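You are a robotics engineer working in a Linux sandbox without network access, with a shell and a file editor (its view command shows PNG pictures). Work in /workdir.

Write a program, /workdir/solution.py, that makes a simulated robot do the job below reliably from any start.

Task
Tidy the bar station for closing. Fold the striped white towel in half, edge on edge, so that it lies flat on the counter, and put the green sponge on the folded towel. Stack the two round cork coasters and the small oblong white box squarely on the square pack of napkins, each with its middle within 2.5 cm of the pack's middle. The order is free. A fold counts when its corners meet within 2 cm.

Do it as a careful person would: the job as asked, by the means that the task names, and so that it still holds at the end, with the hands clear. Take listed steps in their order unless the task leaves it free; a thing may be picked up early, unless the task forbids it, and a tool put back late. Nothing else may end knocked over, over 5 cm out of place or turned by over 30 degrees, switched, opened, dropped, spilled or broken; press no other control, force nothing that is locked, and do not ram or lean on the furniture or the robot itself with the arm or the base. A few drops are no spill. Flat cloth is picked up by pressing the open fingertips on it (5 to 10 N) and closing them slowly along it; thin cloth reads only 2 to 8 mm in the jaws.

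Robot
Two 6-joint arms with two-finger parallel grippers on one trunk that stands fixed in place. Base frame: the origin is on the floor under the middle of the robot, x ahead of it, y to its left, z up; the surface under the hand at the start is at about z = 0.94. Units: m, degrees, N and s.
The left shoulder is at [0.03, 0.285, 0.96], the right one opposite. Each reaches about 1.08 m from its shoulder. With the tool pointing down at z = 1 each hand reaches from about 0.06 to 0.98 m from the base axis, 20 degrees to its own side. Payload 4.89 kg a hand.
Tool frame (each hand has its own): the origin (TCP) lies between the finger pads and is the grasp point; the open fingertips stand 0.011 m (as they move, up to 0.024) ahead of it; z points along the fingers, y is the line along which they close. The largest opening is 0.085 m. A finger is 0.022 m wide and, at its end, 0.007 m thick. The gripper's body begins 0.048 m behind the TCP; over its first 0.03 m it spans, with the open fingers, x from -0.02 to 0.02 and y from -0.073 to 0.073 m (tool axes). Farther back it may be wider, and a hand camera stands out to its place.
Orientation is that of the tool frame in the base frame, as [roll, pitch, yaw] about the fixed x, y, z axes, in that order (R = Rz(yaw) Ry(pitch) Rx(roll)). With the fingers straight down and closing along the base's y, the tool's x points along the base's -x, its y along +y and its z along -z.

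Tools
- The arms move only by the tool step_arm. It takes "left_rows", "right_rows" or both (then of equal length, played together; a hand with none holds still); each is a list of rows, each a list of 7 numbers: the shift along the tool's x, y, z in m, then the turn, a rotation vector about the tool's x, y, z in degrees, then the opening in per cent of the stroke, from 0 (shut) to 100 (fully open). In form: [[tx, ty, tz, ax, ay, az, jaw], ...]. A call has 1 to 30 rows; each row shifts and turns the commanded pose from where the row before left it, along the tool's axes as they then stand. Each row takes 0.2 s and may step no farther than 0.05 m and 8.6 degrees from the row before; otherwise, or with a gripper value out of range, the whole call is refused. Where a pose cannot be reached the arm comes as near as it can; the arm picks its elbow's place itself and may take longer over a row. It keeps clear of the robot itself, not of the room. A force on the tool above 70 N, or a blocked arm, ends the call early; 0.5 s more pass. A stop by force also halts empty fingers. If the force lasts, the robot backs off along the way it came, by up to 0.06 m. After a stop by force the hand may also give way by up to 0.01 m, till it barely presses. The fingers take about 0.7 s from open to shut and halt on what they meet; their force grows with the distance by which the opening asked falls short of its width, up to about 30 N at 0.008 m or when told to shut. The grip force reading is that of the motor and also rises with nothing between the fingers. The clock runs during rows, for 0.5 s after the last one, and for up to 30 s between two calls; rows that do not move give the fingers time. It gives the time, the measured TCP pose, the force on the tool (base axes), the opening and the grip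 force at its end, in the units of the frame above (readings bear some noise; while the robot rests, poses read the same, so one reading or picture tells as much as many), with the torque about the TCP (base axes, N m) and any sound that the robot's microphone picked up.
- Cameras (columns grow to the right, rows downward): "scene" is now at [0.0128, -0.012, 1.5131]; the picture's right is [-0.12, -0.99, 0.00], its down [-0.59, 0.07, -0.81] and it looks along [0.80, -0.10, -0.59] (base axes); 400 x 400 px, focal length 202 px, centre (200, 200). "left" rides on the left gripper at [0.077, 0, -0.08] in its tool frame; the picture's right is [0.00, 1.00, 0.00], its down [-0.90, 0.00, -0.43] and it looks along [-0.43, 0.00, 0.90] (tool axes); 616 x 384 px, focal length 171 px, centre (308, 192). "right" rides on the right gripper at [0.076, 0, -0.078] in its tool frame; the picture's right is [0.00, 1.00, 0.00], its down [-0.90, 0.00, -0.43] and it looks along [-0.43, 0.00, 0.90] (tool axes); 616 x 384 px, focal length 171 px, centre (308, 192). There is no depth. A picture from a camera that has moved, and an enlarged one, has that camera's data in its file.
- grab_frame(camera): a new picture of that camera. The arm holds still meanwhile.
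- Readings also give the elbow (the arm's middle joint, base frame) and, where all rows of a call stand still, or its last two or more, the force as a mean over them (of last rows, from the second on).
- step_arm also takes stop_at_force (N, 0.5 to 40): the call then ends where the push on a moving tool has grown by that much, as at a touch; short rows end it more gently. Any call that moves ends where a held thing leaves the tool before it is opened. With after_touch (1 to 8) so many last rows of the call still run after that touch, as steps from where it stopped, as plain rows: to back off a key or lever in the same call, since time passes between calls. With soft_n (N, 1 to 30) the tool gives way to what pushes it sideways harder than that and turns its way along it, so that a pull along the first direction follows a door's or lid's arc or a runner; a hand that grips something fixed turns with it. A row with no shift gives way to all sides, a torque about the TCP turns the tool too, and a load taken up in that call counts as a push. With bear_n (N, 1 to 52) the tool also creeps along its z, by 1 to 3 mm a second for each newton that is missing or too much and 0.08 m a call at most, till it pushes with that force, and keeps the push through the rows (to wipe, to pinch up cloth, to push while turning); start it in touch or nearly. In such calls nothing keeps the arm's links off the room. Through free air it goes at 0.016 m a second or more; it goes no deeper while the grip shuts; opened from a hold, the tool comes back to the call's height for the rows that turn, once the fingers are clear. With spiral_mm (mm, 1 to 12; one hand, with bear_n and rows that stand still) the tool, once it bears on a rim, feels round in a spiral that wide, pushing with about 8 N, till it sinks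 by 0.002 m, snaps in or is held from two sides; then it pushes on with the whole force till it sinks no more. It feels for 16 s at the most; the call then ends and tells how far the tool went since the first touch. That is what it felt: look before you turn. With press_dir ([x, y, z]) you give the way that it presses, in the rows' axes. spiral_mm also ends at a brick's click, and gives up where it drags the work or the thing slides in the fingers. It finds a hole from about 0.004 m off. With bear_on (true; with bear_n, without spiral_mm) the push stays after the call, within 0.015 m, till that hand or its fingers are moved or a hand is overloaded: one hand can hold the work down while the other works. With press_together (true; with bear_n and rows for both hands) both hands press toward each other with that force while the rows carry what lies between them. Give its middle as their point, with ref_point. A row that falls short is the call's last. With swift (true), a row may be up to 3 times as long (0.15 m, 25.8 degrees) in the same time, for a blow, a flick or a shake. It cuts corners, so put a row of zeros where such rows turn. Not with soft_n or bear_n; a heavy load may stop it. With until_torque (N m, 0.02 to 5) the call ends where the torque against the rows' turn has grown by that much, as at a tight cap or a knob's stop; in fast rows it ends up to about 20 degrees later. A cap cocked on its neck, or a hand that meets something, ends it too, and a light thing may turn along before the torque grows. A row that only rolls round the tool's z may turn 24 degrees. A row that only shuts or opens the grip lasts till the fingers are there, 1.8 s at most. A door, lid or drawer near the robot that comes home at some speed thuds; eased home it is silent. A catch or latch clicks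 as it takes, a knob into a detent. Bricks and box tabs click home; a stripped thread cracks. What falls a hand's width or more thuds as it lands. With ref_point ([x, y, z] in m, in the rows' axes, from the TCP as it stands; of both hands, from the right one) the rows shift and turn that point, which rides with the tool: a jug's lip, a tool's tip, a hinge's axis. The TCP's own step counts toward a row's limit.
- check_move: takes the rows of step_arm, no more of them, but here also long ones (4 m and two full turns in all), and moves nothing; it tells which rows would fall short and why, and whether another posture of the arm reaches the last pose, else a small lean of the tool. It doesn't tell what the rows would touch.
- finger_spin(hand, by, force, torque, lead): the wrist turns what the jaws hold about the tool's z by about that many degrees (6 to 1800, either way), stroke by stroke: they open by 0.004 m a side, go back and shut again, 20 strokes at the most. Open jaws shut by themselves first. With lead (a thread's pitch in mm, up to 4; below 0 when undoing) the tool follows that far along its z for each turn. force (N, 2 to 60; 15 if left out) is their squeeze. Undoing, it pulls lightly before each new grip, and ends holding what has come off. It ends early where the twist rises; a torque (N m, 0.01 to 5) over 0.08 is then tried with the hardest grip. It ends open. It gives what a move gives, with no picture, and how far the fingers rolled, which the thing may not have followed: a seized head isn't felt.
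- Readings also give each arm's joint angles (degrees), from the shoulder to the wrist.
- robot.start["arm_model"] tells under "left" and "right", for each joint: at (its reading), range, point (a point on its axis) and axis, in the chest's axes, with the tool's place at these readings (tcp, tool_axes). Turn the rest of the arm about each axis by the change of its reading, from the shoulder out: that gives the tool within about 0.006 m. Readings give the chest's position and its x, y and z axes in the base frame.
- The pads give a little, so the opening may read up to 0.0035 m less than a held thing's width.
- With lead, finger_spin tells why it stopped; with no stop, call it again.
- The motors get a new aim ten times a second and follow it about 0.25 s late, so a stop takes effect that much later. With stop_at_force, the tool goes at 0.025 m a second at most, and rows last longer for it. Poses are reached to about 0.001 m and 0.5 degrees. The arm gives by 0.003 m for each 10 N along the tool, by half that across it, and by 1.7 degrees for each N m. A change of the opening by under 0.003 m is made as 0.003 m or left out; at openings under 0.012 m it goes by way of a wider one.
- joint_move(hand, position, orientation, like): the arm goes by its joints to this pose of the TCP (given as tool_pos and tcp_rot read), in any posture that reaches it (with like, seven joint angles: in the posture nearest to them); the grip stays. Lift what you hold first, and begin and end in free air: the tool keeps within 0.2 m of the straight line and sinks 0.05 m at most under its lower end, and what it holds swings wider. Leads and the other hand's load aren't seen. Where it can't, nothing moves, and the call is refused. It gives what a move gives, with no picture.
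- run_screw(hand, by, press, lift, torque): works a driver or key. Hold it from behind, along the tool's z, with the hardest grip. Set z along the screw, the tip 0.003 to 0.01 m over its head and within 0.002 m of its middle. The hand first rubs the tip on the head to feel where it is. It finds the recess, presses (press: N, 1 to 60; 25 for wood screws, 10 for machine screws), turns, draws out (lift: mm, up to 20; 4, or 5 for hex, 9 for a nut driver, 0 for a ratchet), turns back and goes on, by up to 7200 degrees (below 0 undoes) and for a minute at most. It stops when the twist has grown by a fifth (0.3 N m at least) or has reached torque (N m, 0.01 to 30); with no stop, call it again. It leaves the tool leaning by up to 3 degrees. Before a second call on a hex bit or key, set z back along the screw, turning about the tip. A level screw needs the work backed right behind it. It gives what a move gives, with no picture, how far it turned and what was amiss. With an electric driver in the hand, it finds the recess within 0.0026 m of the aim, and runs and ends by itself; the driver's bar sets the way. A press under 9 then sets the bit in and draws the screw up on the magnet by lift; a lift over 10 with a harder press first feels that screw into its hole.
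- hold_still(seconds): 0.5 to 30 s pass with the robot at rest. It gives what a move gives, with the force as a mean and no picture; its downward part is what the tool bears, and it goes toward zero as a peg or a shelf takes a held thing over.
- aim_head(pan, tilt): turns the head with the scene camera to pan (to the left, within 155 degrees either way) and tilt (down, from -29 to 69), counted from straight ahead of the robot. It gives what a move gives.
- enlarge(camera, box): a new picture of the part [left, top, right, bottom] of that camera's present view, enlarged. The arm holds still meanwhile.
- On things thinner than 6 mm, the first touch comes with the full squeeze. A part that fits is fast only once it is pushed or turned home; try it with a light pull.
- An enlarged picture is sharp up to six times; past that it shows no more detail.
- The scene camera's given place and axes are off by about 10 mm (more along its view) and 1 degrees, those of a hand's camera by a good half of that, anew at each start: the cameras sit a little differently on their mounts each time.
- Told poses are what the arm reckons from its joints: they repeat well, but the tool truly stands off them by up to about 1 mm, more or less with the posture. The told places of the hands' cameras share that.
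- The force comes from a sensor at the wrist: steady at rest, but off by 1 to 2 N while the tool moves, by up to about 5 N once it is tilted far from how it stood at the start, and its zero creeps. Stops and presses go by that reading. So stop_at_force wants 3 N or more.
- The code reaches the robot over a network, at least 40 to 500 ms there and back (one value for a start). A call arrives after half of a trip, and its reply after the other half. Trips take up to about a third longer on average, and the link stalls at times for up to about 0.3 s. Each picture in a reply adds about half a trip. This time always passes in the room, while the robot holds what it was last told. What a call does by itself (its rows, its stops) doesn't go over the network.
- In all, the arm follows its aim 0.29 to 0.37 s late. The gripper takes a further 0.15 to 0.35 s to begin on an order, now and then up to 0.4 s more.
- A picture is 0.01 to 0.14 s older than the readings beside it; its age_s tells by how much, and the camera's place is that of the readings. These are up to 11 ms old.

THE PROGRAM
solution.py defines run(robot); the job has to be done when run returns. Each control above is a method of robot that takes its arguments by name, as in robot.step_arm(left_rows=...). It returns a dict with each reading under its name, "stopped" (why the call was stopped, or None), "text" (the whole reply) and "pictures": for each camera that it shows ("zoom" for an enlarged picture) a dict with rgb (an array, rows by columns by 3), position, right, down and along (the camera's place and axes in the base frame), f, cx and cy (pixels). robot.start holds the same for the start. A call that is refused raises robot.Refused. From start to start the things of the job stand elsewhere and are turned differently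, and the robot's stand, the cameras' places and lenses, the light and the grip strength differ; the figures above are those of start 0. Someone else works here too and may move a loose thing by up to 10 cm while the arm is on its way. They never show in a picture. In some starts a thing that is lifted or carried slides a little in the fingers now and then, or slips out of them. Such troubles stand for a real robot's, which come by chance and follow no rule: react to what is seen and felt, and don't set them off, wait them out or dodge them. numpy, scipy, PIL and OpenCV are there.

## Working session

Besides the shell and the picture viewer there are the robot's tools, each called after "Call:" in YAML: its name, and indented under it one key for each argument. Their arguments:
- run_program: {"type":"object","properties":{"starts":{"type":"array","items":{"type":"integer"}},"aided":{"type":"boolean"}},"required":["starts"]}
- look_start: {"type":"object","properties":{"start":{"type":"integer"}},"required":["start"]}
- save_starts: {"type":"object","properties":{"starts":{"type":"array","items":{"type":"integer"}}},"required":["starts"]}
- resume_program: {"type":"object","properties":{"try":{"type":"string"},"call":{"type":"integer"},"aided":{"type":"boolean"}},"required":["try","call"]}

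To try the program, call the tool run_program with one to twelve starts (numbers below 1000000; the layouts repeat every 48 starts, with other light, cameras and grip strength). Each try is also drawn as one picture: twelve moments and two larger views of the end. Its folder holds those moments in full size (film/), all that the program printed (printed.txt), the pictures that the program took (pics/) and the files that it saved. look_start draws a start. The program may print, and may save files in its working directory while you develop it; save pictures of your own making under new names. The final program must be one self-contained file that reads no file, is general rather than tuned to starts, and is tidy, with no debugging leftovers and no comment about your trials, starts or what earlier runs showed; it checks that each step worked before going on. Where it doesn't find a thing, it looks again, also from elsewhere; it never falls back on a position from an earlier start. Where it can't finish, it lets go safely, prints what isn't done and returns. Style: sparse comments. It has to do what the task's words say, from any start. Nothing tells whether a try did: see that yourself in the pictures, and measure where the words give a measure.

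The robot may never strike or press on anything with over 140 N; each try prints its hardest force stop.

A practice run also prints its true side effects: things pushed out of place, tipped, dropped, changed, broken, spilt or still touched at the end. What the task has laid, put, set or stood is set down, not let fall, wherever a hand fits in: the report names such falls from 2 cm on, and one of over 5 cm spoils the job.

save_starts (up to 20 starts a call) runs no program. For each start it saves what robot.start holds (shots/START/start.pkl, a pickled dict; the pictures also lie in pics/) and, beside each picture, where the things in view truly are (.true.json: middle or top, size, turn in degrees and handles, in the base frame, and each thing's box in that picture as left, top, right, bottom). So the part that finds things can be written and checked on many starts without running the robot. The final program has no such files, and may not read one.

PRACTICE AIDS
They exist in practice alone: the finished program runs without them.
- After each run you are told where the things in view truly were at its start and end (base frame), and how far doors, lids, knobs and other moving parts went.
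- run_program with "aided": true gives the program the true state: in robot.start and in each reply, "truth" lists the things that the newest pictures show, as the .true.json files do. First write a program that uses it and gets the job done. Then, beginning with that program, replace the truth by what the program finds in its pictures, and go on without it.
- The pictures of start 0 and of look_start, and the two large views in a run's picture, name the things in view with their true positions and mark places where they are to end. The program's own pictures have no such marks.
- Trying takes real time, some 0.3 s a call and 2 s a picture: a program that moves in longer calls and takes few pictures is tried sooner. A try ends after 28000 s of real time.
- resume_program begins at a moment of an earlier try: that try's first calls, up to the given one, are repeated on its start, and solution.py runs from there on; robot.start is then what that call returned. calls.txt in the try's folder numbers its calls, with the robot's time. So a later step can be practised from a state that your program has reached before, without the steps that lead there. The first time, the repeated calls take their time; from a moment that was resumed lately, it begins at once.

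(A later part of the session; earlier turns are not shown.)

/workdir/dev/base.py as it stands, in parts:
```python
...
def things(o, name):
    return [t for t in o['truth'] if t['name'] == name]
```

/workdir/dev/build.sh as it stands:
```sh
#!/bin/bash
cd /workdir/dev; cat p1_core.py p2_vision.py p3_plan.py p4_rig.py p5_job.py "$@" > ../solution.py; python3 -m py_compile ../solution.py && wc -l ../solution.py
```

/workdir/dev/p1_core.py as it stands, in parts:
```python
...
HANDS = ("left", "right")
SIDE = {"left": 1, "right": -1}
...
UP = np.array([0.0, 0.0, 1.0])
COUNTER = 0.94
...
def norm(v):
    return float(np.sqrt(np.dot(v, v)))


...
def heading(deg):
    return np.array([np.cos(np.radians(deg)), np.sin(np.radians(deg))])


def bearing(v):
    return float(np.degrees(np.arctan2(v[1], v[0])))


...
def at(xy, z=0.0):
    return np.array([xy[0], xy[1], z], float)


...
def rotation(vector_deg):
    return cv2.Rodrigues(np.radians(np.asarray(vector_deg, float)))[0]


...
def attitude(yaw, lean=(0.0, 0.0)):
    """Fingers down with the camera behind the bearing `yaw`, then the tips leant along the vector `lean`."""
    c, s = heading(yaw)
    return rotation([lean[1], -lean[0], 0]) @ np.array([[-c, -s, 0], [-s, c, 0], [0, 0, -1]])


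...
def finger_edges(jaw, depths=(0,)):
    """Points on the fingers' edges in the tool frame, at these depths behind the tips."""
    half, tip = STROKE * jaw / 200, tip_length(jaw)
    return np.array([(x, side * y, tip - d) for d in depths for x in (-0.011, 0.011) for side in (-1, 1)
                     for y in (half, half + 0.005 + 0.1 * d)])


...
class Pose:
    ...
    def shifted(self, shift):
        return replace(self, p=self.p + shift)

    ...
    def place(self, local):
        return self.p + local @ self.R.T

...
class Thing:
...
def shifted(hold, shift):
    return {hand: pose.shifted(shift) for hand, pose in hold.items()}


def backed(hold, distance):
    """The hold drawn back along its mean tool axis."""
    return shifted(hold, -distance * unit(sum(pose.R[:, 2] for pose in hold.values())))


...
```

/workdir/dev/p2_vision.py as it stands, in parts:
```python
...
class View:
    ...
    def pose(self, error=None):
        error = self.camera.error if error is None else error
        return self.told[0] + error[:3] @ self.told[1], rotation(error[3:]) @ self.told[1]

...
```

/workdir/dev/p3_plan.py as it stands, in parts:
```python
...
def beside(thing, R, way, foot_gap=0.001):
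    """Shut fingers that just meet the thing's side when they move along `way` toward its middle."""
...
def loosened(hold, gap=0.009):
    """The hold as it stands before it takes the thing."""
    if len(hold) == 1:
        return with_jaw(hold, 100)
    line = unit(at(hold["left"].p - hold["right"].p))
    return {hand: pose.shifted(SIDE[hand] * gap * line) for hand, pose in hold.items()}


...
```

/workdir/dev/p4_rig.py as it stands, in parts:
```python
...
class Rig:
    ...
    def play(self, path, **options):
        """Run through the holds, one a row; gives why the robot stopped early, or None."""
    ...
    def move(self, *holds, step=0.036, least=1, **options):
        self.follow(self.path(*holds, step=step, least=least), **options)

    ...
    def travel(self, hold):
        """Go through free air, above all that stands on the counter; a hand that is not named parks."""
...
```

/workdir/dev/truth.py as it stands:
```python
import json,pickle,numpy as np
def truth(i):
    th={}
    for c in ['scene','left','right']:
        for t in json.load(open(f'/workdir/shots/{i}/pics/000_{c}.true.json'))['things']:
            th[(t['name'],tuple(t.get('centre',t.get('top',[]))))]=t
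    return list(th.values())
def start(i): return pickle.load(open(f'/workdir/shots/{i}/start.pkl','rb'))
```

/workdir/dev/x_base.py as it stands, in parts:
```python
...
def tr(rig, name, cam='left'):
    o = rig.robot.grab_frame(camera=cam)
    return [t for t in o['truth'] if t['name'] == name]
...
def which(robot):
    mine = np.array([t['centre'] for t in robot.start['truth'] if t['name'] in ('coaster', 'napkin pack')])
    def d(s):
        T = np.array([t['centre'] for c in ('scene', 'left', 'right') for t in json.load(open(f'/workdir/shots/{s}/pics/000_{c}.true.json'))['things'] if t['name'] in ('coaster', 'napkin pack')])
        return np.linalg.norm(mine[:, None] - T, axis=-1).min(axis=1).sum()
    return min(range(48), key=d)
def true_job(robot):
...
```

Call:
run_program:
  starts: [1,2,5,46]
  aided: true

```text
start 1: the program ran to its end; ended at 82 s after 46 calls; force stops 0; side effects: none; picture: runs/019_start1/film.png
truly, at the start (base frame, m): bar towel middle [0.594, 0.232, 0.941], its own corners [[0.739, 0.074, 0.941], [0.742, 0.375, 0.941], [0.458, 0.383, 0.941], [0.456, 0.082, 0.943]], 100% lying open; mixing counter top [0.81, -0.6, 0.94], turned 90.0 degrees; coaster middle [0.489, -0.07, 0.943], turned 16.0 degrees; napkin pack middle [0.867, -0.147, 0.96], turned 131.0 degrees; coaster middle [0.568, -0.216, 0.943], turned -56.0 degrees; cocktail pick box middle [0.833, 0.128, 0.955], turned 90.0 degrees; sponge middle [0.952, 0.298, 0.956]; rinser plate middle [0.745, -0.288, 0.963], slid to -0.0 (shut 0.0, open 0.006)
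truly, at the end (base frame, m): bar towel middle [0.594, 0.232, 0.941], its own corners [[0.739, 0.074, 0.941], [0.742, 0.375, 0.941], [0.458, 0.383, 0.941], [0.456, 0.082, 0.943]], 100% lying open; coaster middle [0.529, -0.072, 0.943], turned 15.0 degrees; napkin pack middle [0.867, -0.147, 0.96], turned 131.0 degrees; coaster middle [0.568, -0.216, 0.943], turned -56.0 degrees; cocktail pick box middle [0.833, 0.128, 0.955], turned 90.0 degrees; sponge middle [0.952, 0.298, 0.956]; rinser plate middle [0.745, -0.288, 0.963], slid to -0.0 (shut 0.0, open 0.006); ice block middle [0.69, -0.508, 1.01], turned 85.0 degrees
truly, parts that move: rinser plate slides from 0 (shut) to 6 (open) mm: -0 at the start, -0 to -0 on the way, -0 at the end
### F12 inward4 lean26 t=11.2 l[ 0.482 -0.009  0.965] F[-1.1 13.9  1.9] w0.0 r[ 0.482 -0.132  0.965] F[  0.5 -12.1   0. ] w0.0 
  (0, 0, 0.02) turn 0 n 4: F [-0.8 10.8  1. ] gap 123.1 above tips 1.5 tilt 0
  (0.12, -0.05, 0.03) turn 0 n 8: F [-1.  10.3  0.8] gap 123.2 
  (0, 0.1, 0) turn 0 n 6: F [-0.6 11.   0.7] gap 123.1 
  (0, -0.1, 0) turn 0 n 4: F [-1.  11.8  0.9] gap 122.9 above tips 1.6 tilt 0
  (0, 0, 0) turn 15 n 12: F [-3.8 10.8  1.2] gap 123.1 
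  (0, 0, 0) turn 15 n 8: F [-6.1  9.6  1.2] gap 123.3 above tips 2.2 tilt 1
  (0, 0, 0) turn -30 n 12: F [-1.6  8.8  0.6] gap 123.1 
  (0, 0.1, 0) turn -28 n 9: F [2.2 6.6 0.2] gap 123.5 above tips 2.3 tilt 0
  (0, -0.1, 0) turn 28 n 7: F [-1.   6.   0.8] gap 123.3 above tips 1.2 tilt 0
  (-0.1, 0.05, 0) turn 0 n 8: F [-0.8  5.9  0.6] gap 123.1 
  (0, 0, -0.049) turn 0 n 8: F [-1.   6.8  1.1] gap 123.4 
### F8 inward4 lean26 t=50.5 l[ 0.503 -0.01   0.965] F[-1.1  8.9  0.8] w0.0 r[ 0.502 -0.133  0.965] F[ 0.5 -6.3 -1.1] w0.0 
  (0, 0, 0.02) turn 0 n 4: F [-1.   9.5  0.6] gap 123.4 above tips 2.3 tilt 0
  (0.12, -0.05, 0.03) turn 0 n 8: F [-1.2  8.   0.6] gap 123.2 
  (0, 0.1, 0) turn 0 n 6: F [-1.1  7.8  0.8] gap 123.0 
  (0, -0.1, 0) turn 0 n 4: F [-1.4  7.6  0.4] gap 123.4 above tips 1.6 tilt 1
  (0, 0, 0) turn 15 n 12: F [-3.1  8.7  1.2] gap 123.1 
  (0, 0, 0) turn 15 n 8: F [-4.9  6.8  1.4] gap 123.5 above tips 1.8 tilt 1
  (0, 0, 0) turn -30 n 12: F [-1.1  8.1  0.6] gap 123.4 
  (0, 0.1, 0) turn -28 n 9: F [2.2 5.6 0.4] gap 123.6 above tips 1.4 tilt 1
  (0, -0.1, 0) turn 28 n 7: F [-0.7  5.   0.9] gap 123.6 above tips 1.7 tilt 1
  (-0.1, 0.05, 0) turn 0 n 8: F [-0.8  6.8  1. ] gap 123.3 
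  (0, 0, -0.049) turn 0 n 8: F [-0.9  6.6  1.1] gap 123.6

start 2: the program ran to its end; ended at 76 s after 46 calls; force stops 0; side effects: none; picture: runs/019_start2/film.png
truly, at the start (base frame, m): bar towel middle [0.544, 0.232, 0.941], its own corners [[0.689, 0.074, 0.941], [0.692, 0.375, 0.941], [0.408, 0.383, 0.941], [0.406, 0.082, 0.943]], 100% lying open; coaster middle [0.462, 0.007, 0.943], turned 69.0 degrees; napkin pack middle [0.92, 0.036, 0.96], turned 97.0 degrees; coaster middle [0.531, -0.155, 0.943], turned 85.0 degrees; cocktail pick box middle [0.807, 0.155, 0.955], turned 90.0 degrees; sponge middle [0.949, 0.305, 0.956]
truly, at the end (base frame, m): bar towel middle [0.542, 0.222, 0.941], its own corners [[0.692, 0.069, 0.941], [0.685, 0.371, 0.941], [0.401, 0.37, 0.941], [0.409, 0.068, 0.943]], 100% lying open; coaster middle [0.502, 0.008, 0.943], turned 66.0 degrees; napkin pack middle [0.92, 0.036, 0.96], turned 97.0 degrees; coaster middle [0.531, -0.155, 0.943], turned 85.0 degrees; cocktail pick box middle [0.807, 0.155, 0.955], turned 90.0 degrees; sponge middle [0.949, 0.305, 0.956]; rinser plate middle [0.695, -0.288, 0.963], slid to -0.0 (shut 0.0, open 0.006)
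truly, parts that move: rinser plate slides from 0 (shut) to 6 (open) mm: -0 at the start, -0 to -0 on the way, -0 at the end
### F12 inward2 lean26 t=10.8 l[0.456 0.068 0.965] F[ 0.  12.2  0.7] w0.0 r[ 0.456 -0.054  0.965] F[ -0.2 -11.8   0.8] w0.0 
  (0, 0, 0.02) turn 0 n 4: F [ 0.1 10.8 -0.2] gap 122.5 above tips 1.7 tilt 0
  (0.12, -0.05, 0.03) turn 0 n 8: F [ 0.3 10.4  0.2] gap 122.9 
  (0, 0.1, 0) turn 0 n 6: F [-0.1 12.2  0.4] gap 122.5 
  (0, -0.1, 0) turn 0 n 4: F [-0.1 11.   0.6] gap 122.7 above tips 1.9 tilt 1
  (0, 0, 0) turn 15 n 12: F [-2.8 10.4  0.4] gap 123.2 
  (0, 0, 0) turn 15 n 8: F [-5.4  8.7  0.5] gap 123.3 above tips 1.4 tilt 1
  (0, 0, 0) turn -30 n 12: F [-0.4  7.3  0.4] gap 123.0 
  (0, 0.1, 0) turn -28 n 9: F [2.8 3.8 0. ] gap 122.3 above tips 1.3 tilt 0
  (0, -0.1, 0) turn 28 n 7: F [0.3 6.4 0.4] gap 123.2 above tips 1.0 tilt 0
  (-0.1, 0.05, 0) turn 0 n 8: F [0.  5.2 0.2] gap 123.0 
  (0, 0, -0.049) turn 0 n 8: F [0.  7.2 0.4] gap 122.8 
### F15 inward4 lean26 t=47.3 l[0.476 0.07  0.965] F[ 0.2 16.4  3.2] w0.0 r[ 0.475 -0.054  0.965] F[ -0.8 -14.1   1.1] w0.0 
  (0, 0, 0.02) turn 0 n 4: F [ 0.2 13.2  0. ] gap 123.8 above tips 1.8 tilt 0
  (0.12, -0.05, 0.03) turn 0 n 8: F [ 0.4 15.4 -0. ] gap 124.0 
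  (0, 0.1, 0) turn 0 n 6: F [ 0.6 15.   0.1] gap 124.0 
  (0, -0.1, 0) turn 0 n 4: F [ 0.  15.   0.2] gap 123.8 above tips 1.5 tilt 0
  (0, 0, 0) turn 15 n 12: F [-3.4 14.   0.4] gap 123.8 
  (0, 0, 0) turn 15 n 8: F [-7.4 12.5  0. ] gap 124.2 above tips 1.6 tilt 1
  (0, 0, 0) turn -30 n 12: F [-0.4 11.  -0.1] gap 123.9 
  (0, 0.1, 0) turn -28 n 9: F [ 5.6  8.5 -0. ] gap 123.4 above tips 1.4 tilt 1
  (0, -0.1, 0) turn 28 n 7: F [ 0.2 10.  -0.1] gap 124.0 above tips 1.3 tilt 1
  (-0.1, 0.05, 0) turn 0 n 8: F [0.1 7.  0.2] gap 124.1 
  (0, 0, -0.049) turn 0 n 8: F [0.  8.3 0.8] gap 123.7

start 5: the program ran to its end; ended at 67 s after 32 calls; force stops 0; side effects: none; picture: runs/019_start5/film.png
truly, at the start (base frame, m): bar towel middle [0.544, 0.231, 0.941], its own corners [[0.69, 0.073, 0.941], [0.692, 0.375, 0.941], [0.408, 0.383, 0.941], [0.406, 0.082, 0.943]], 100% lying open; mixing counter top [0.76, -0.6, 0.94], turned 90.0 degrees; coaster middle [0.442, -0.037, 0.943], turned 159.0 degrees; napkin pack middle [0.738, -0.127, 0.96], turned -166.0 degrees; coaster middle [0.542, -0.199, 0.943], turned 67.0 degrees; cocktail pick box middle [1.021, -0.06, 0.955], turned 90.0 degrees; sponge middle [0.99, 0.157, 0.956]; rinser plate middle [0.695, -0.288, 0.963], slid to -0.0 (shut 0.0, open 0.006); ice block middle [0.64, -0.508, 1.01], turned 85.0 degrees; small shaker tin middle [0.775, -0.525, 1.183], turned 90.0 degrees
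truly, at the end (base frame, m): bar towel middle [0.544, 0.231, 0.941], its own corners [[0.69, 0.073, 0.941], [0.692, 0.375, 0.941], [0.408, 0.383, 0.941], [0.406, 0.082, 0.943]], 100% lying open; coaster middle [0.462, -0.034, 0.943], turned 157.0 degrees; napkin pack middle [0.738, -0.127, 0.96], turned -166.0 degrees; coaster middle [0.542, -0.199, 0.943], turned 67.0 degrees; cocktail pick box middle [1.021, -0.06, 0.955], turned 90.0 degrees; sponge middle [0.99, 0.157, 0.956]; rinser plate middle [0.695, -0.288, 0.963], slid to -0.0 (shut 0.0, open 0.006); ice block middle [0.64, -0.508, 1.01], turned 85.0 degrees
truly, parts that move: rinser plate slides from 0 (shut) to 6 (open) mm: -0 at the start, -0 to -0 on the way, -0 at the end
### F12 inward4 lean41 t=12.6 l[0.432 0.025 0.964] F[ 0.9 11.9  2.6] w0.0 r[ 0.431 -0.099  0.963] F[ -0.9 -11.1  -0.6] w0.0 
  (0, 0, 0.02) turn 0 n 4: F [0.2 0.5 0.5] gap 117.3 above tips -18.2 tilt 0
### F12 inward6 lean26 t=29.5 l[0.438 0.029 0.965] F[ 0.9 12.   1.5] w0.0 r[ 0.437 -0.096  0.966] F[ -0.1 -11.8   0.5] w0.0 
  (0, 0, 0.02) turn 0 n 4: F [ 0.7 10.   0.6] gap 125.3 above tips 1.9 tilt 0
  (0.12, -0.05, 0.03) turn 0 n 8: F [0.6 9.8 0.6] gap 125.1 
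  (0, 0.1, 0) turn 0 n 6: F [0.4 9.3 0.3] gap 124.9 
  (0, -0.1, 0) turn 0 n 4: F [0.8 8.8 0.6] gap 125.3 above tips 1.9 tilt 1
  (0, 0, 0) turn 15 n 12: F [-1.7  9.4  0.8] gap 124.9 
  (0, 0, 0) turn 15 n 8: F [-4.2  8.4  0.9] gap 124.7 above tips 1.8 tilt 1
  (0, 0, 0) turn -30 n 12: F [0.1 7.4 0.6] gap 125.3 
  (0, 0.1, 0) turn -28 n 9: F [3.4 6.6 0.4] gap 124.9 above tips 2.3 tilt 1
  (0, -0.1, 0) turn 28 n 7: F [0.4 7.  0.6] gap 125.3 above tips 2.3 tilt 2
  (-0.1, 0.05, 0) turn 0 n 8: F [0.3 6.5 0.8] gap 125.2 
  (0, 0, -0.049) turn 0 n 8: F [0.5 7.8 0.8] gap 125.2

start 46: the program ran to its end; ended at 84 s after 46 calls; force stops 0; side effects: none; picture: runs/019_start46/film.png
truly, at the start (base frame, m): bar towel middle [0.594, 0.231, 0.941], its own corners [[0.74, 0.073, 0.941], [0.742, 0.375, 0.941], [0.458, 0.383, 0.941], [0.456, 0.082, 0.943]], 100% lying open; coaster middle [0.541, 0.001, 0.943], turned -58.0 degrees; napkin pack middle [0.953, 0.015, 0.96], turned -27.0 degrees; coaster middle [0.533, -0.159, 0.943], turned 2.0 degrees; cocktail pick box middle [1.09, 0.225, 0.955], turned 90.0 degrees; sponge middle [0.819, 0.294, 0.956]; rinser plate middle [0.745, -0.288, 0.963], slid to -0.0 (shut 0.0, open 0.006); ice block middle [0.69, -0.508, 1.01], turned 85.0 degrees
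truly, at the end (base frame, m): bar towel middle [0.594, 0.231, 0.941], its own corners [[0.74, 0.073, 0.941], [0.742, 0.375, 0.941], [0.458, 0.383, 0.941], [0.456, 0.082, 0.943]], 100% lying open; coaster middle [0.58, 0.0, 0.943], turned -58.0 degrees; napkin pack middle [0.953, 0.015, 0.96], turned -27.0 degrees; coaster middle [0.533, -0.159, 0.943], turned 2.0 degrees; cocktail pick box middle [1.09, 0.225, 0.955], turned 90.0 degrees; sponge middle [0.819, 0.294, 0.956]; rinser plate middle [0.745, -0.288, 0.963], slid to -0.0 (shut 0.0, open 0.006)
truly, parts that move: rinser plate slides from 0 (shut) to 6 (open) mm: -0 at the start, -0 to -0 on the way, -0 at the end
### F12 inward4 lean0 t=10.8 l[0.542 0.062 0.966] F[ 0.8 11.7  0.3] w0.0 r[ 0.541 -0.061  0.965] F[  0.1 -11.7   1.3] w0.0 
  (0, 0, 0.02) turn 0 n 4: F [ 0.4 10.4 -0.1] gap 123.3 above tips 1.7 tilt 0
  (0.12, -0.05, 0.03) turn 0 n 8: F [ 0.6  9.2 -0.6] gap 123.2 
  (0, 0.1, 0) turn 0 n 6: F [ 0.8  9.1 -0.2] gap 123.7 
  (0, -0.1, 0) turn 0 n 4: F [ 0.4  9.7 -0.2] gap 123.6 above tips 2.2 tilt 0
  (0, 0, 0) turn 15 n 12: F [-1.4  8.9 -0.4] gap 123.6 
  (0, 0, 0) turn 15 n 8: F [-3.4  6.6 -0.4] gap 123.4 above tips 2.1 tilt 0
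  (0, 0, 0) turn -30 n 12: F [0.1 5.5 0.1] gap 123.6 
  (0, 0.1, 0) turn -28 n 9: F [ 3.   4.  -0.2] gap 123.9 above tips 1.9 tilt 0
  (0, -0.1, 0) turn 28 n 7: F [ 0.6  5.4 -0.4] gap 123.4 above tips 1.9 tilt 1
  (-0.1, 0.05, 0) turn 0 n 8: F [ 0.4  5.4 -0.4] gap 123.4 
  (0, 0, -0.049) turn 0 n 8: F [0.2 5.6 0.2] gap 123.6 
### F12 inward0 lean26 t=51.9 l[0.553 0.06  0.965] F[ 0.9 12.8  3.7] w0.0 r[ 0.552 -0.06   0.965] F[ -1.1 -11.3   1.5] w0.0 
  (0, 0, 0.02) turn 0 n 4: F [ 1.4 11.6  0.3] gap 120.4 above tips 1.7 tilt 0
  (0.12, -0.05, 0.03) turn 0 n 8: F [ 1.5 11.2 -0.1] gap 120.3 
  (0, 0.1, 0) turn 0 n 6: F [ 1.5 11.2  0. ] gap 120.3 
  (0, -0.1, 0) turn 0 n 4: F [ 1.5 11.7  0.2] gap 120.3 above tips 1.7 tilt 0
  (0, 0, 0) turn 15 n 12: F [-1.6  8.4  0.1] gap 120.2 
  (0, 0, 0) turn 15 n 8: F [-4.3  8.   0.4] gap 120.5 above tips 1.6 tilt 0
  (0, 0, 0) turn -30 n 12: F [0.5 7.4 0.2] gap 120.3 
  (0, 0.1, 0) turn -28 n 9: F [ 4.2  5.9 -0.1] gap 120.8 above tips 1.5 tilt 2
  (0, -0.1, 0) turn 28 n 7: F [ 0.6  5.4 -0.1] gap 120.6 above tips 0.9 tilt 1
  (-0.1, 0.05, 0) turn 0 n 8: F [1.  5.  0.1] gap 120.4 
  (0, 0, -0.049) turn 0 n 8: F [0.8 4.9 0.2] gap 120.5
```

```bash
cd /workdir/dev; cat > x3.py <<'EOF'
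def run(robot):
    s = which(robot); job = true_job(robot); rig = job.rig
    name = max(('first coaster', 'second coaster'), key=lambda n: job.things[n].xy[1])
    # force, inward, lean, twist, gap mm, offset mm
    V = {1: [(10, 2, 41, 0, 1, 0), (10, 2, 41, 0, 2.5, 0), (10, 2, 41, 0, 2.5, 3), (10, 2, 41, 0, 2.5, -3), (10, 2, 41, 0, 3.5, 0), (10, 2, 46, 0, 1, 0)],
         2: [(10, 2, 41, 12, 1, 0), (10, 2, 41, 12, 2.5, 0), (10, 2, 41, 12, 2.5, 3), (10, 2, 41, 12, 2.5, -3), (10, 2, 41, 12, 3.5, 0), (10, 2, 46, 12, 1, 0)],
         5: [(10, 0, 41, 0, 1, 0), (10, 0, 41, 0, 2.5, 0), (10, 0, 41, 0, 2.5, 3), (10, 0, 41, 0, 2.5, -3), (10, 4, 41, 0, 1, 0), (10, -2, 41, 0, 2.5, 0)],
         46: [(10, 2, 26, 0, 2.5, 0), (10, 2, 26, 0, 3.5, 0), (10, 2, 26, 0, 2.5, 5), (10, 2, 26, 0, 2.5, -5), (10, 2, 0, 0, 3.5, 0), (10, 2, 26, 12, 3.5, 0)]}[s]
    def where():
        t = tr(rig, 'coaster', 'left') or tr(rig, 'coaster', 'scene'); mid = (rig.pose('left').p + rig.pose('right').p) / 2
        return min(t, key=lambda t: norm(np.array(t['centre']) - mid))
    for v in V:
        force, inw, lean, twist, gap, off = v
        thing = job.things[name]; thing = replace(thing, xy=thing.xy + (off / 1000, 0)); line = heading(90)
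        hold = {h: beside(thing, rotation(at(-lean * line)) @ attitude(bearing(-SIDE[h] * line) + SIDE[h] * twist, -inw * SIDE[h] * line), -SIDE[h] * line, gap / 1000) for h in HANDS}
        rig.travel(backed(loosened(hold), 0.03)); rig.move(loosened(hold), step=0.008); rig.move(hold, least=3)
        rig.play([rig.now()] * 5, bear_n=force, press_together=True); F0 = np.array([rig.state[h + '_force'] for h in HANDS])
        def go(*ds):
            now = rig.now(); rig.play([shifted(now, np.array(d)) for d in ds])
            return (rig.state['left_force'][1] - rig.state['right_force'][1]) / 2
        F = go(*[(0, 0, 0.004 * k) for k in range(1, 5)], *[(0.01 * k, -0.01 * k, 0.016) for k in (1, 3, 5, 3, 1, 0, 0)])
        t = where(); print(v, 'Fz', F0[:, 2], f"F {F:.1f} above tips {(t['centre'][2] - np.mean([rig.pose(h).lowest for h in HANDS])) * 1000:.1f} tilt {t['tilt']} dx {(t['centre'][0] - job.things[name].xy[0]) * 1000:.0f}")
        go(*[(0, 0, -0.004 * k) for k in (1, 2, 3, 3.8)])
        rig.move(loosened(rig.now(), 0.012), shifted(loosened(rig.now(), 0.012), 0.03 * UP), least=3)
        t = where(); job.things[name] = Thing('coaster', np.array(t['centre'][:2]))
EOF
./build.sh x_base.py x3.py; python3 - <<'EOF'
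from lib import *
# which way the twist must go for the lowest corner to lead
th=Thing('coaster',np.zeros(2)); line=heading(90)
for tw in (0,12,-12):
  for h in HANDS:
    R=rotation(at(-41*line))@attitude(bearing(-SIDE[h]*line)+SIDE[h]*tw,-2*SIDE[h]*line)
    P=beside(th,R,-SIDE[h]*line); E=P.place(finger_edges(0)); E=E[np.argsort(np.abs(E[:,1]))[:4]]
    print(tw,h,((E-[0,0,COUNTER])*1000).round(1).tolist())
EOF
```

```text
1245 ../solution.py
0 left [[3.8, 50.0, 4.9], [0.0, 50.0, 1.6], [3.8, 50.0, 4.9], [7.6, 50.0, 8.1]]
0 right [[3.8, -50.0, 4.9], [7.6, -50.0, 8.1], [3.8, -50.0, 4.9], [0.0, -50.0, 1.6]]
12 left [[0.7, 50.0, 4.6], [4.4, 51.0, 7.7], [4.4, 51.0, 7.7], [8.2, 52.1, 10.9]]
12 right [[0.7, -50.0, 4.6], [4.4, -51.0, 7.7], [4.4, -51.0, 7.7], [8.2, -52.1, 10.9]]
-12 left [[6.1, 49.0, 7.5], [2.5, 50.0, 4.2], [2.5, 50.0, 4.2], [-1.2, 51.0, 1.0]]
-12 right [[6.1, -49.0, 7.5], [2.5, -50.0, 4.2], [2.5, -50.0, 4.2], [-1.2, -51.0, 1.0]]
```

```bash
cd /workdir/dev; ls -la; cat build.sh; cat p1_core.py
```

```text
total 268
drwxr-xr-x 2 agent agent  4096 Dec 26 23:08 .
drwxr-xr-x 8 agent agent  4096 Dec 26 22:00 ..
-rw-r--r-- 1 agent agent  2908 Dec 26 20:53 base.py
-rwxr-xr-x 1 agent agent   172 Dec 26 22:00 build.sh
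-rw-r--r-- 1 agent agent   278 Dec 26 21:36 cal0.pkl
-rw-r--r-- 1 agent agent   278 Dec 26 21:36 cal10.pkl
-rw-r--r-- 1 agent agent   278 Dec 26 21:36 cal16.pkl
-rw-r--r-- 1 agent agent   278 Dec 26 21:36 cal23.pkl
-rw-r--r-- 1 agent agent   278 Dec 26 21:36 cal25.pkl
-rw-r--r-- 1 agent agent   278 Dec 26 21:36 cal3.pkl
-rw-r--r-- 1 agent agent   278 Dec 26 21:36 cal30.pkl
-rw-r--r-- 1 agent agent   278 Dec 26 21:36 cal33.pkl
-rw-r--r-- 1 agent agent   278 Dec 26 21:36 cal36.pkl
-rw-r--r-- 1 agent agent   278 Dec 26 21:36 cal46.pkl
-rw-r--r-- 1 agent agent   278 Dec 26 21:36 cal5.pkl
-rw-r--r-- 1 agent agent   278 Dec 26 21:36 cal8.pkl
-rw-r--r-- 1 agent agent  3127 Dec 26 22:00 dbg.py
-rw-r--r-- 1 agent agent  1238 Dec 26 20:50 e1.py
-rw-r--r-- 1 agent agent  3019 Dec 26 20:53 e2.py
-rw-r--r-- 1 agent agent  2462 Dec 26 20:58 e3.py
-rw-r--r-- 1 agent agent  2097 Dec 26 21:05 e4.py
-rw-r--r-- 1 agent agent  2562 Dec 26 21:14 e5.py
-rw-r--r-- 1 agent agent   581 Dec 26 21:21 e6.py
-rw-r--r-- 1 agent agent  1411 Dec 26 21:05 kin.py
-rw-r--r-- 1 agent agent  2805 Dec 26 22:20 lib.py
-rw-r--r-- 1 agent agent   513 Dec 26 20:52 mont.py
-rw-r--r-- 1 agent agent   607 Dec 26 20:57 others.py
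-rw-r--r-- 1 agent agent   211 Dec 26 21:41 others2.py
-rw-r--r-- 1 agent agent  7625 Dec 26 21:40 p1_core.py
-rw-r--r-- 1 agent agent  6227 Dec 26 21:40 p1_old.txt
-rw-r--r-- 1 agent agent 12942 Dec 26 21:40 p2_old.txt
-rw-r--r-- 1 agent agent 13803 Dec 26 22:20 p2_vision.py
-rw-r--r-- 1 agent agent 14039 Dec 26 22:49 p3_plan.py
-rw-r--r-- 1 agent agent  6001 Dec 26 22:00 p4_rig.py
-rw-r--r-- 1 agent agent 14984 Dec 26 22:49 p5_job.py
-rw-r--r-- 1 agent agent  1135 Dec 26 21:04 t1.py
-rw-r--r-- 1 agent agent   513 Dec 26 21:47 t10.py
-rw-r--r-- 1 agent agent  1067 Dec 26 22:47 t11.py
-rw-r--r-- 1 agent agent  1164 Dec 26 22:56 t12.py
-rw-r--r-- 1 agent agent  1260 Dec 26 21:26 t2.py
-rw-r--r-- 1 agent agent   771 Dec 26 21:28 t3.py
-rw-r--r-- 1 agent agent   416 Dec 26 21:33 t4.py
-rw-r--r-- 1 agent agent   989 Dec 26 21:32 t5.py
-rw-r--r-- 1 agent agent  1333 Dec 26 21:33 t6.py
-rw-r--r-- 1 agent agent   865 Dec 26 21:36 t7.py
-rw-r--r-- 1 agent agent   502 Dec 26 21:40 t8.py
-rw-r--r-- 1 agent agent  2826 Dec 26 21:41 t9.py
-rw-r--r-- 1 agent agent   359 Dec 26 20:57 truth.py
-rw-r--r-- 1 agent agent   968 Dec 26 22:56 x1.py
-rw-r--r-- 1 agent agent  2132 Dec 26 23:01 x2.py
-rw-r--r-- 1 agent agent  2424 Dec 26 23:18 x3.py
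-rw-r--r-- 1 agent agent  3428 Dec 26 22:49 x_base.py
#!/bin/bash
cd /workdir/dev; cat p1_core.py p2_vision.py p3_plan.py p4_rig.py p5_job.py "$@" > ../solution.py; python3 -m py_compile ../solution.py && wc -l ../solution.py
"""Close the bar station: fold the towel, put the sponge on it, stack coasters and box on the napkins."""
import heapq
import itertools
from dataclasses import dataclass, replace

import cv2
import numpy as np
from scipy import ndimage, optimize
from scipy.spatial.transform import Rotation

HANDS = ("left", "right")
SIDE = {"left": 1, "right": -1}
OTHER = {"left": "right", "right": "left"}
UP = np.array([0.0, 0.0, 1.0])
COUNTER = 0.94
STROKE = 0.085
SIZE = {"coaster": (0.1, 0.1, 0.006), "pack": (0.085, 0.085, 0.04), "box": (0.1, 0.06, 0.03), "sponge": (0.09, 0.06, 0.031)}


class Trouble(Exception):
    """A step did not go as planned."""


# ---------------------------------------------------------------- geometry

def norm(v):
    return float(np.sqrt(np.dot(v, v)))


def unit(v):
    return np.asarray(v, float) / max(norm(v), 1e-9)


def heading(deg):
    return np.array([np.cos(np.radians(deg)), np.sin(np.radians(deg))])


def bearing(v):
    return float(np.degrees(np.arctan2(v[1], v[0])))


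def wrap(deg, period=360):
    return (deg + period / 2) % period - period / 2


def at(xy, z=0.0):
    return np.array([xy[0], xy[1], z], float)


def spin(deg):
    c, s = heading(deg)
    return np.array([[c, -s], [s, c]])


def rotation(vector_deg):
    return cv2.Rodrigues(np.radians(np.asarray(vector_deg, float)))[0]


def rotation_vector(R):
    return Rotation.from_matrix(R).as_rotvec(degrees=True)


def attitude(yaw, lean=(0.0, 0.0)):
    """Fingers down with the camera behind the bearing `yaw`, then the tips leant along the vector `lean`."""
    c, s = heading(yaw)
    return rotation([lean[1], -lean[0], 0]) @ np.array([[-c, -s, 0], [-s, c, 0], [0, 0, -1]])


def yaw_and_lean(R):
    lean = unit(R[:2, 2]) * np.degrees(np.arccos(np.clip(-R[2, 2], -1, 1)))
    return bearing(rotation([-lean[1], lean[0], 0]) @ -R[:, 0]), lean


def tip_length(jaw):
    return float(np.interp(jaw, [0, 25, 50, 75, 100], [0.0237, 0.0242, 0.0221, 0.0182, 0.011]))


def cuboid(xs, ys, zs):
    return np.array(list(itertools.product(xs, ys, zs)))


def finger_edges(jaw, depths=(0,)):
    """Points on the fingers' edges in the tool frame, at these depths behind the tips."""
    half, tip = STROKE * jaw / 200, tip_length(jaw)
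    return np.array([(x, side * y, tip - d) for d in depths for x in (-0.011, 0.011) for side in (-1, 1)
                     for y in (half, half + 0.005 + 0.1 * d)])


def gripper_parts(jaw):
    """Convex parts of the gripper in its tool frame, each given by its corners."""
    half, tip = STROKE * jaw / 200, tip_length(jaw)
    parts = [cuboid((-0.03, 0.03), (-0.04, 0.04), (-0.056, -0.075))]
    for s in (-1, 1):
        knuckle = cuboid((-0.016, 0.016), (s * half, s * (half + 0.025)), (tip - 0.045,))
        parts.append(np.vstack([cuboid((-0.011, 0.011), (s * half, s * (half + 0.007)), (tip,)), knuckle]))
        parts.append(np.vstack([knuckle, cuboid((-0.02, 0.02), (s * 0.01, s * (0.063 + half / 4)), (-0.06, -0.078))]))
    return parts


@dataclass
class Pose:
    p: np.ndarray
    R: np.ndarray
    jaw: float = 100.0

    def shifted(self, shift):
        return replace(self, p=self.p + shift)

    def back(self, distance):
        return self.shifted(-distance * self.R[:, 2])

    def place(self, local):
        return self.p + local @ self.R.T

    @property
    def lowest(self):
        return self.place(finger_edges(self.jaw))[:, 2].min()


@dataclass
class Thing:
    kind: str
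    xy: np.ndarray
    yaw: float = 0.0
    foot: float = COUNTER
    size: tuple = None

    def __post_init__(self):
        self.size = self.size or SIZE[self.kind]
        self.top = self.foot + self.size[2]
        self.half = np.array(self.size[:2]) / 2
        self.radius = self.half[0] if self.kind == "coaster" else norm(self.half)

    def outside(self, points):
        """Distance of points from the footprint, below zero within it."""
        local = (np.asarray(points)[..., :2] - self.xy) @ spin(self.yaw)
        if self.kind == "coaster":
            return np.linalg.norm(local, axis=-1) - self.radius
        over = np.abs(local) - self.half
        return np.linalg.norm(np.maximum(over, 0), axis=-1) + np.minimum(over.max(axis=-1), 0)

    def outline(self, count=12):
        """Points along the edge and their outward normals."""
        if self.kind == "coaster":
            normals = heading(np.arange(4 * count) * 90 / count).T
            return self.xy + normals * self.radius, normals
        normals = np.repeat([(1.0, 0), (0, 1), (-1, 0), (0, -1)], count, axis=0)
        points = self.half * (normals + np.abs(normals[:, ::-1]) * np.tile(np.linspace(-0.85, 0.85, count), 4)[:, None])
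        return self.xy + points @ spin(self.yaw).T, normals @ spin(self.yaw).T


def carried(hold, thing, goal):
    """The poses that the hands of a hold take when they have brought the thing to the goal."""
    turn = rotation(UP * (goal.yaw - thing.yaw))
    return {hand: Pose(at(goal.xy, goal.foot) + turn @ (pose.p - at(thing.xy, thing.foot)), turn @ pose.R, pose.jaw)
            for hand, pose in hold.items()}


def shifted(hold, shift):
    return {hand: pose.shifted(shift) for hand, pose in hold.items()}


def backed(hold, distance):
    """The hold drawn back along its mean tool axis."""
    return shifted(hold, -distance * unit(sum(pose.R[:, 2] for pose in hold.values())))


def with_jaw(hold, jaw):
    return {hand: replace(pose, jaw=jaw) for hand, pose in hold.items()}


class Arm:
    """Closed-form model of one arm with its elbow up."""

    def __init__(self, start, hand):
        model = start["arm_model"][hand]
        points, axes = np.array(model["point"]), np.array(model["axis"])
        self.side = SIDE[hand]
        self.base = points[0] + start["chest position"]
        self.upper, self.fore = (norm(np.cross(points[b] - points[a], axes[1])) for a, b in ((1, 3), (3, 4)))
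        self.offset = abs((points[6] - points[0]) @ axes[1])
        self.neck = abs((points[6] - points[5]) @ axes[5])
        self.tool = abs((model["tcp"] - points[5]) @ axes[6])

    def solve(self, pose):
        """Reach to spare, angle of the last joint, and the chain of links from the gripper to the elbow."""
        R = pose.R
        wrist = pose.p - self.tool * R[:, 2]
        d = wrist - self.base
        azimuth = np.arctan2(d[1], d[0]) + self.side * np.arcsin(min(1, self.offset / norm(d[:2])))
        out = np.array([np.cos(azimuth), np.sin(azimuth), 0])
        neck = unit(out * -R[2, 2] + UP * (R[:, 2] @ out))
        second = wrist - self.neck * neck
        first = second + self.side * self.offset * np.array([-out[1], out[0], 0])
        u, v = (first - self.base) @ out, first[2] - self.base[2]
        span = np.hypot(u, v)
        rise = np.arctan2(v, u) + np.arccos(min(1, (self.upper ** 2 + span ** 2 - self.fore ** 2) / (2 * self.upper * span)))
        elbow = self.base + self.upper * (np.cos(rise) * out + np.sin(rise) * UP)
        roll = np.degrees(np.arctan2(-R[:, 1] @ neck, -R[:, 0] @ neck))
        return self.upper + self.fore - span, roll, (pose.p - 0.09 * R[:, 2], wrist, second, first, elbow)

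    def spheres(self, pose):
        """Centres and radii of balls that cover the camera and the arm from the gripper's body to the elbow."""
        chain = self.solve(pose)[2]
        centres = [a + (b - a) * k / n for a, b, n in zip(chain, chain[1:], (5, 2, 3, 8)) for k in range(n)]
        return np.array([pose.place(np.array([0.075, 0, -0.09]))] + centres), np.repeat([0.028, 0.042, 0.05, 0.055], [1, 5, 2, 11])

    def outward(self, xy):
        return unit(np.asarray(xy)[:2] - self.base[:2])
```

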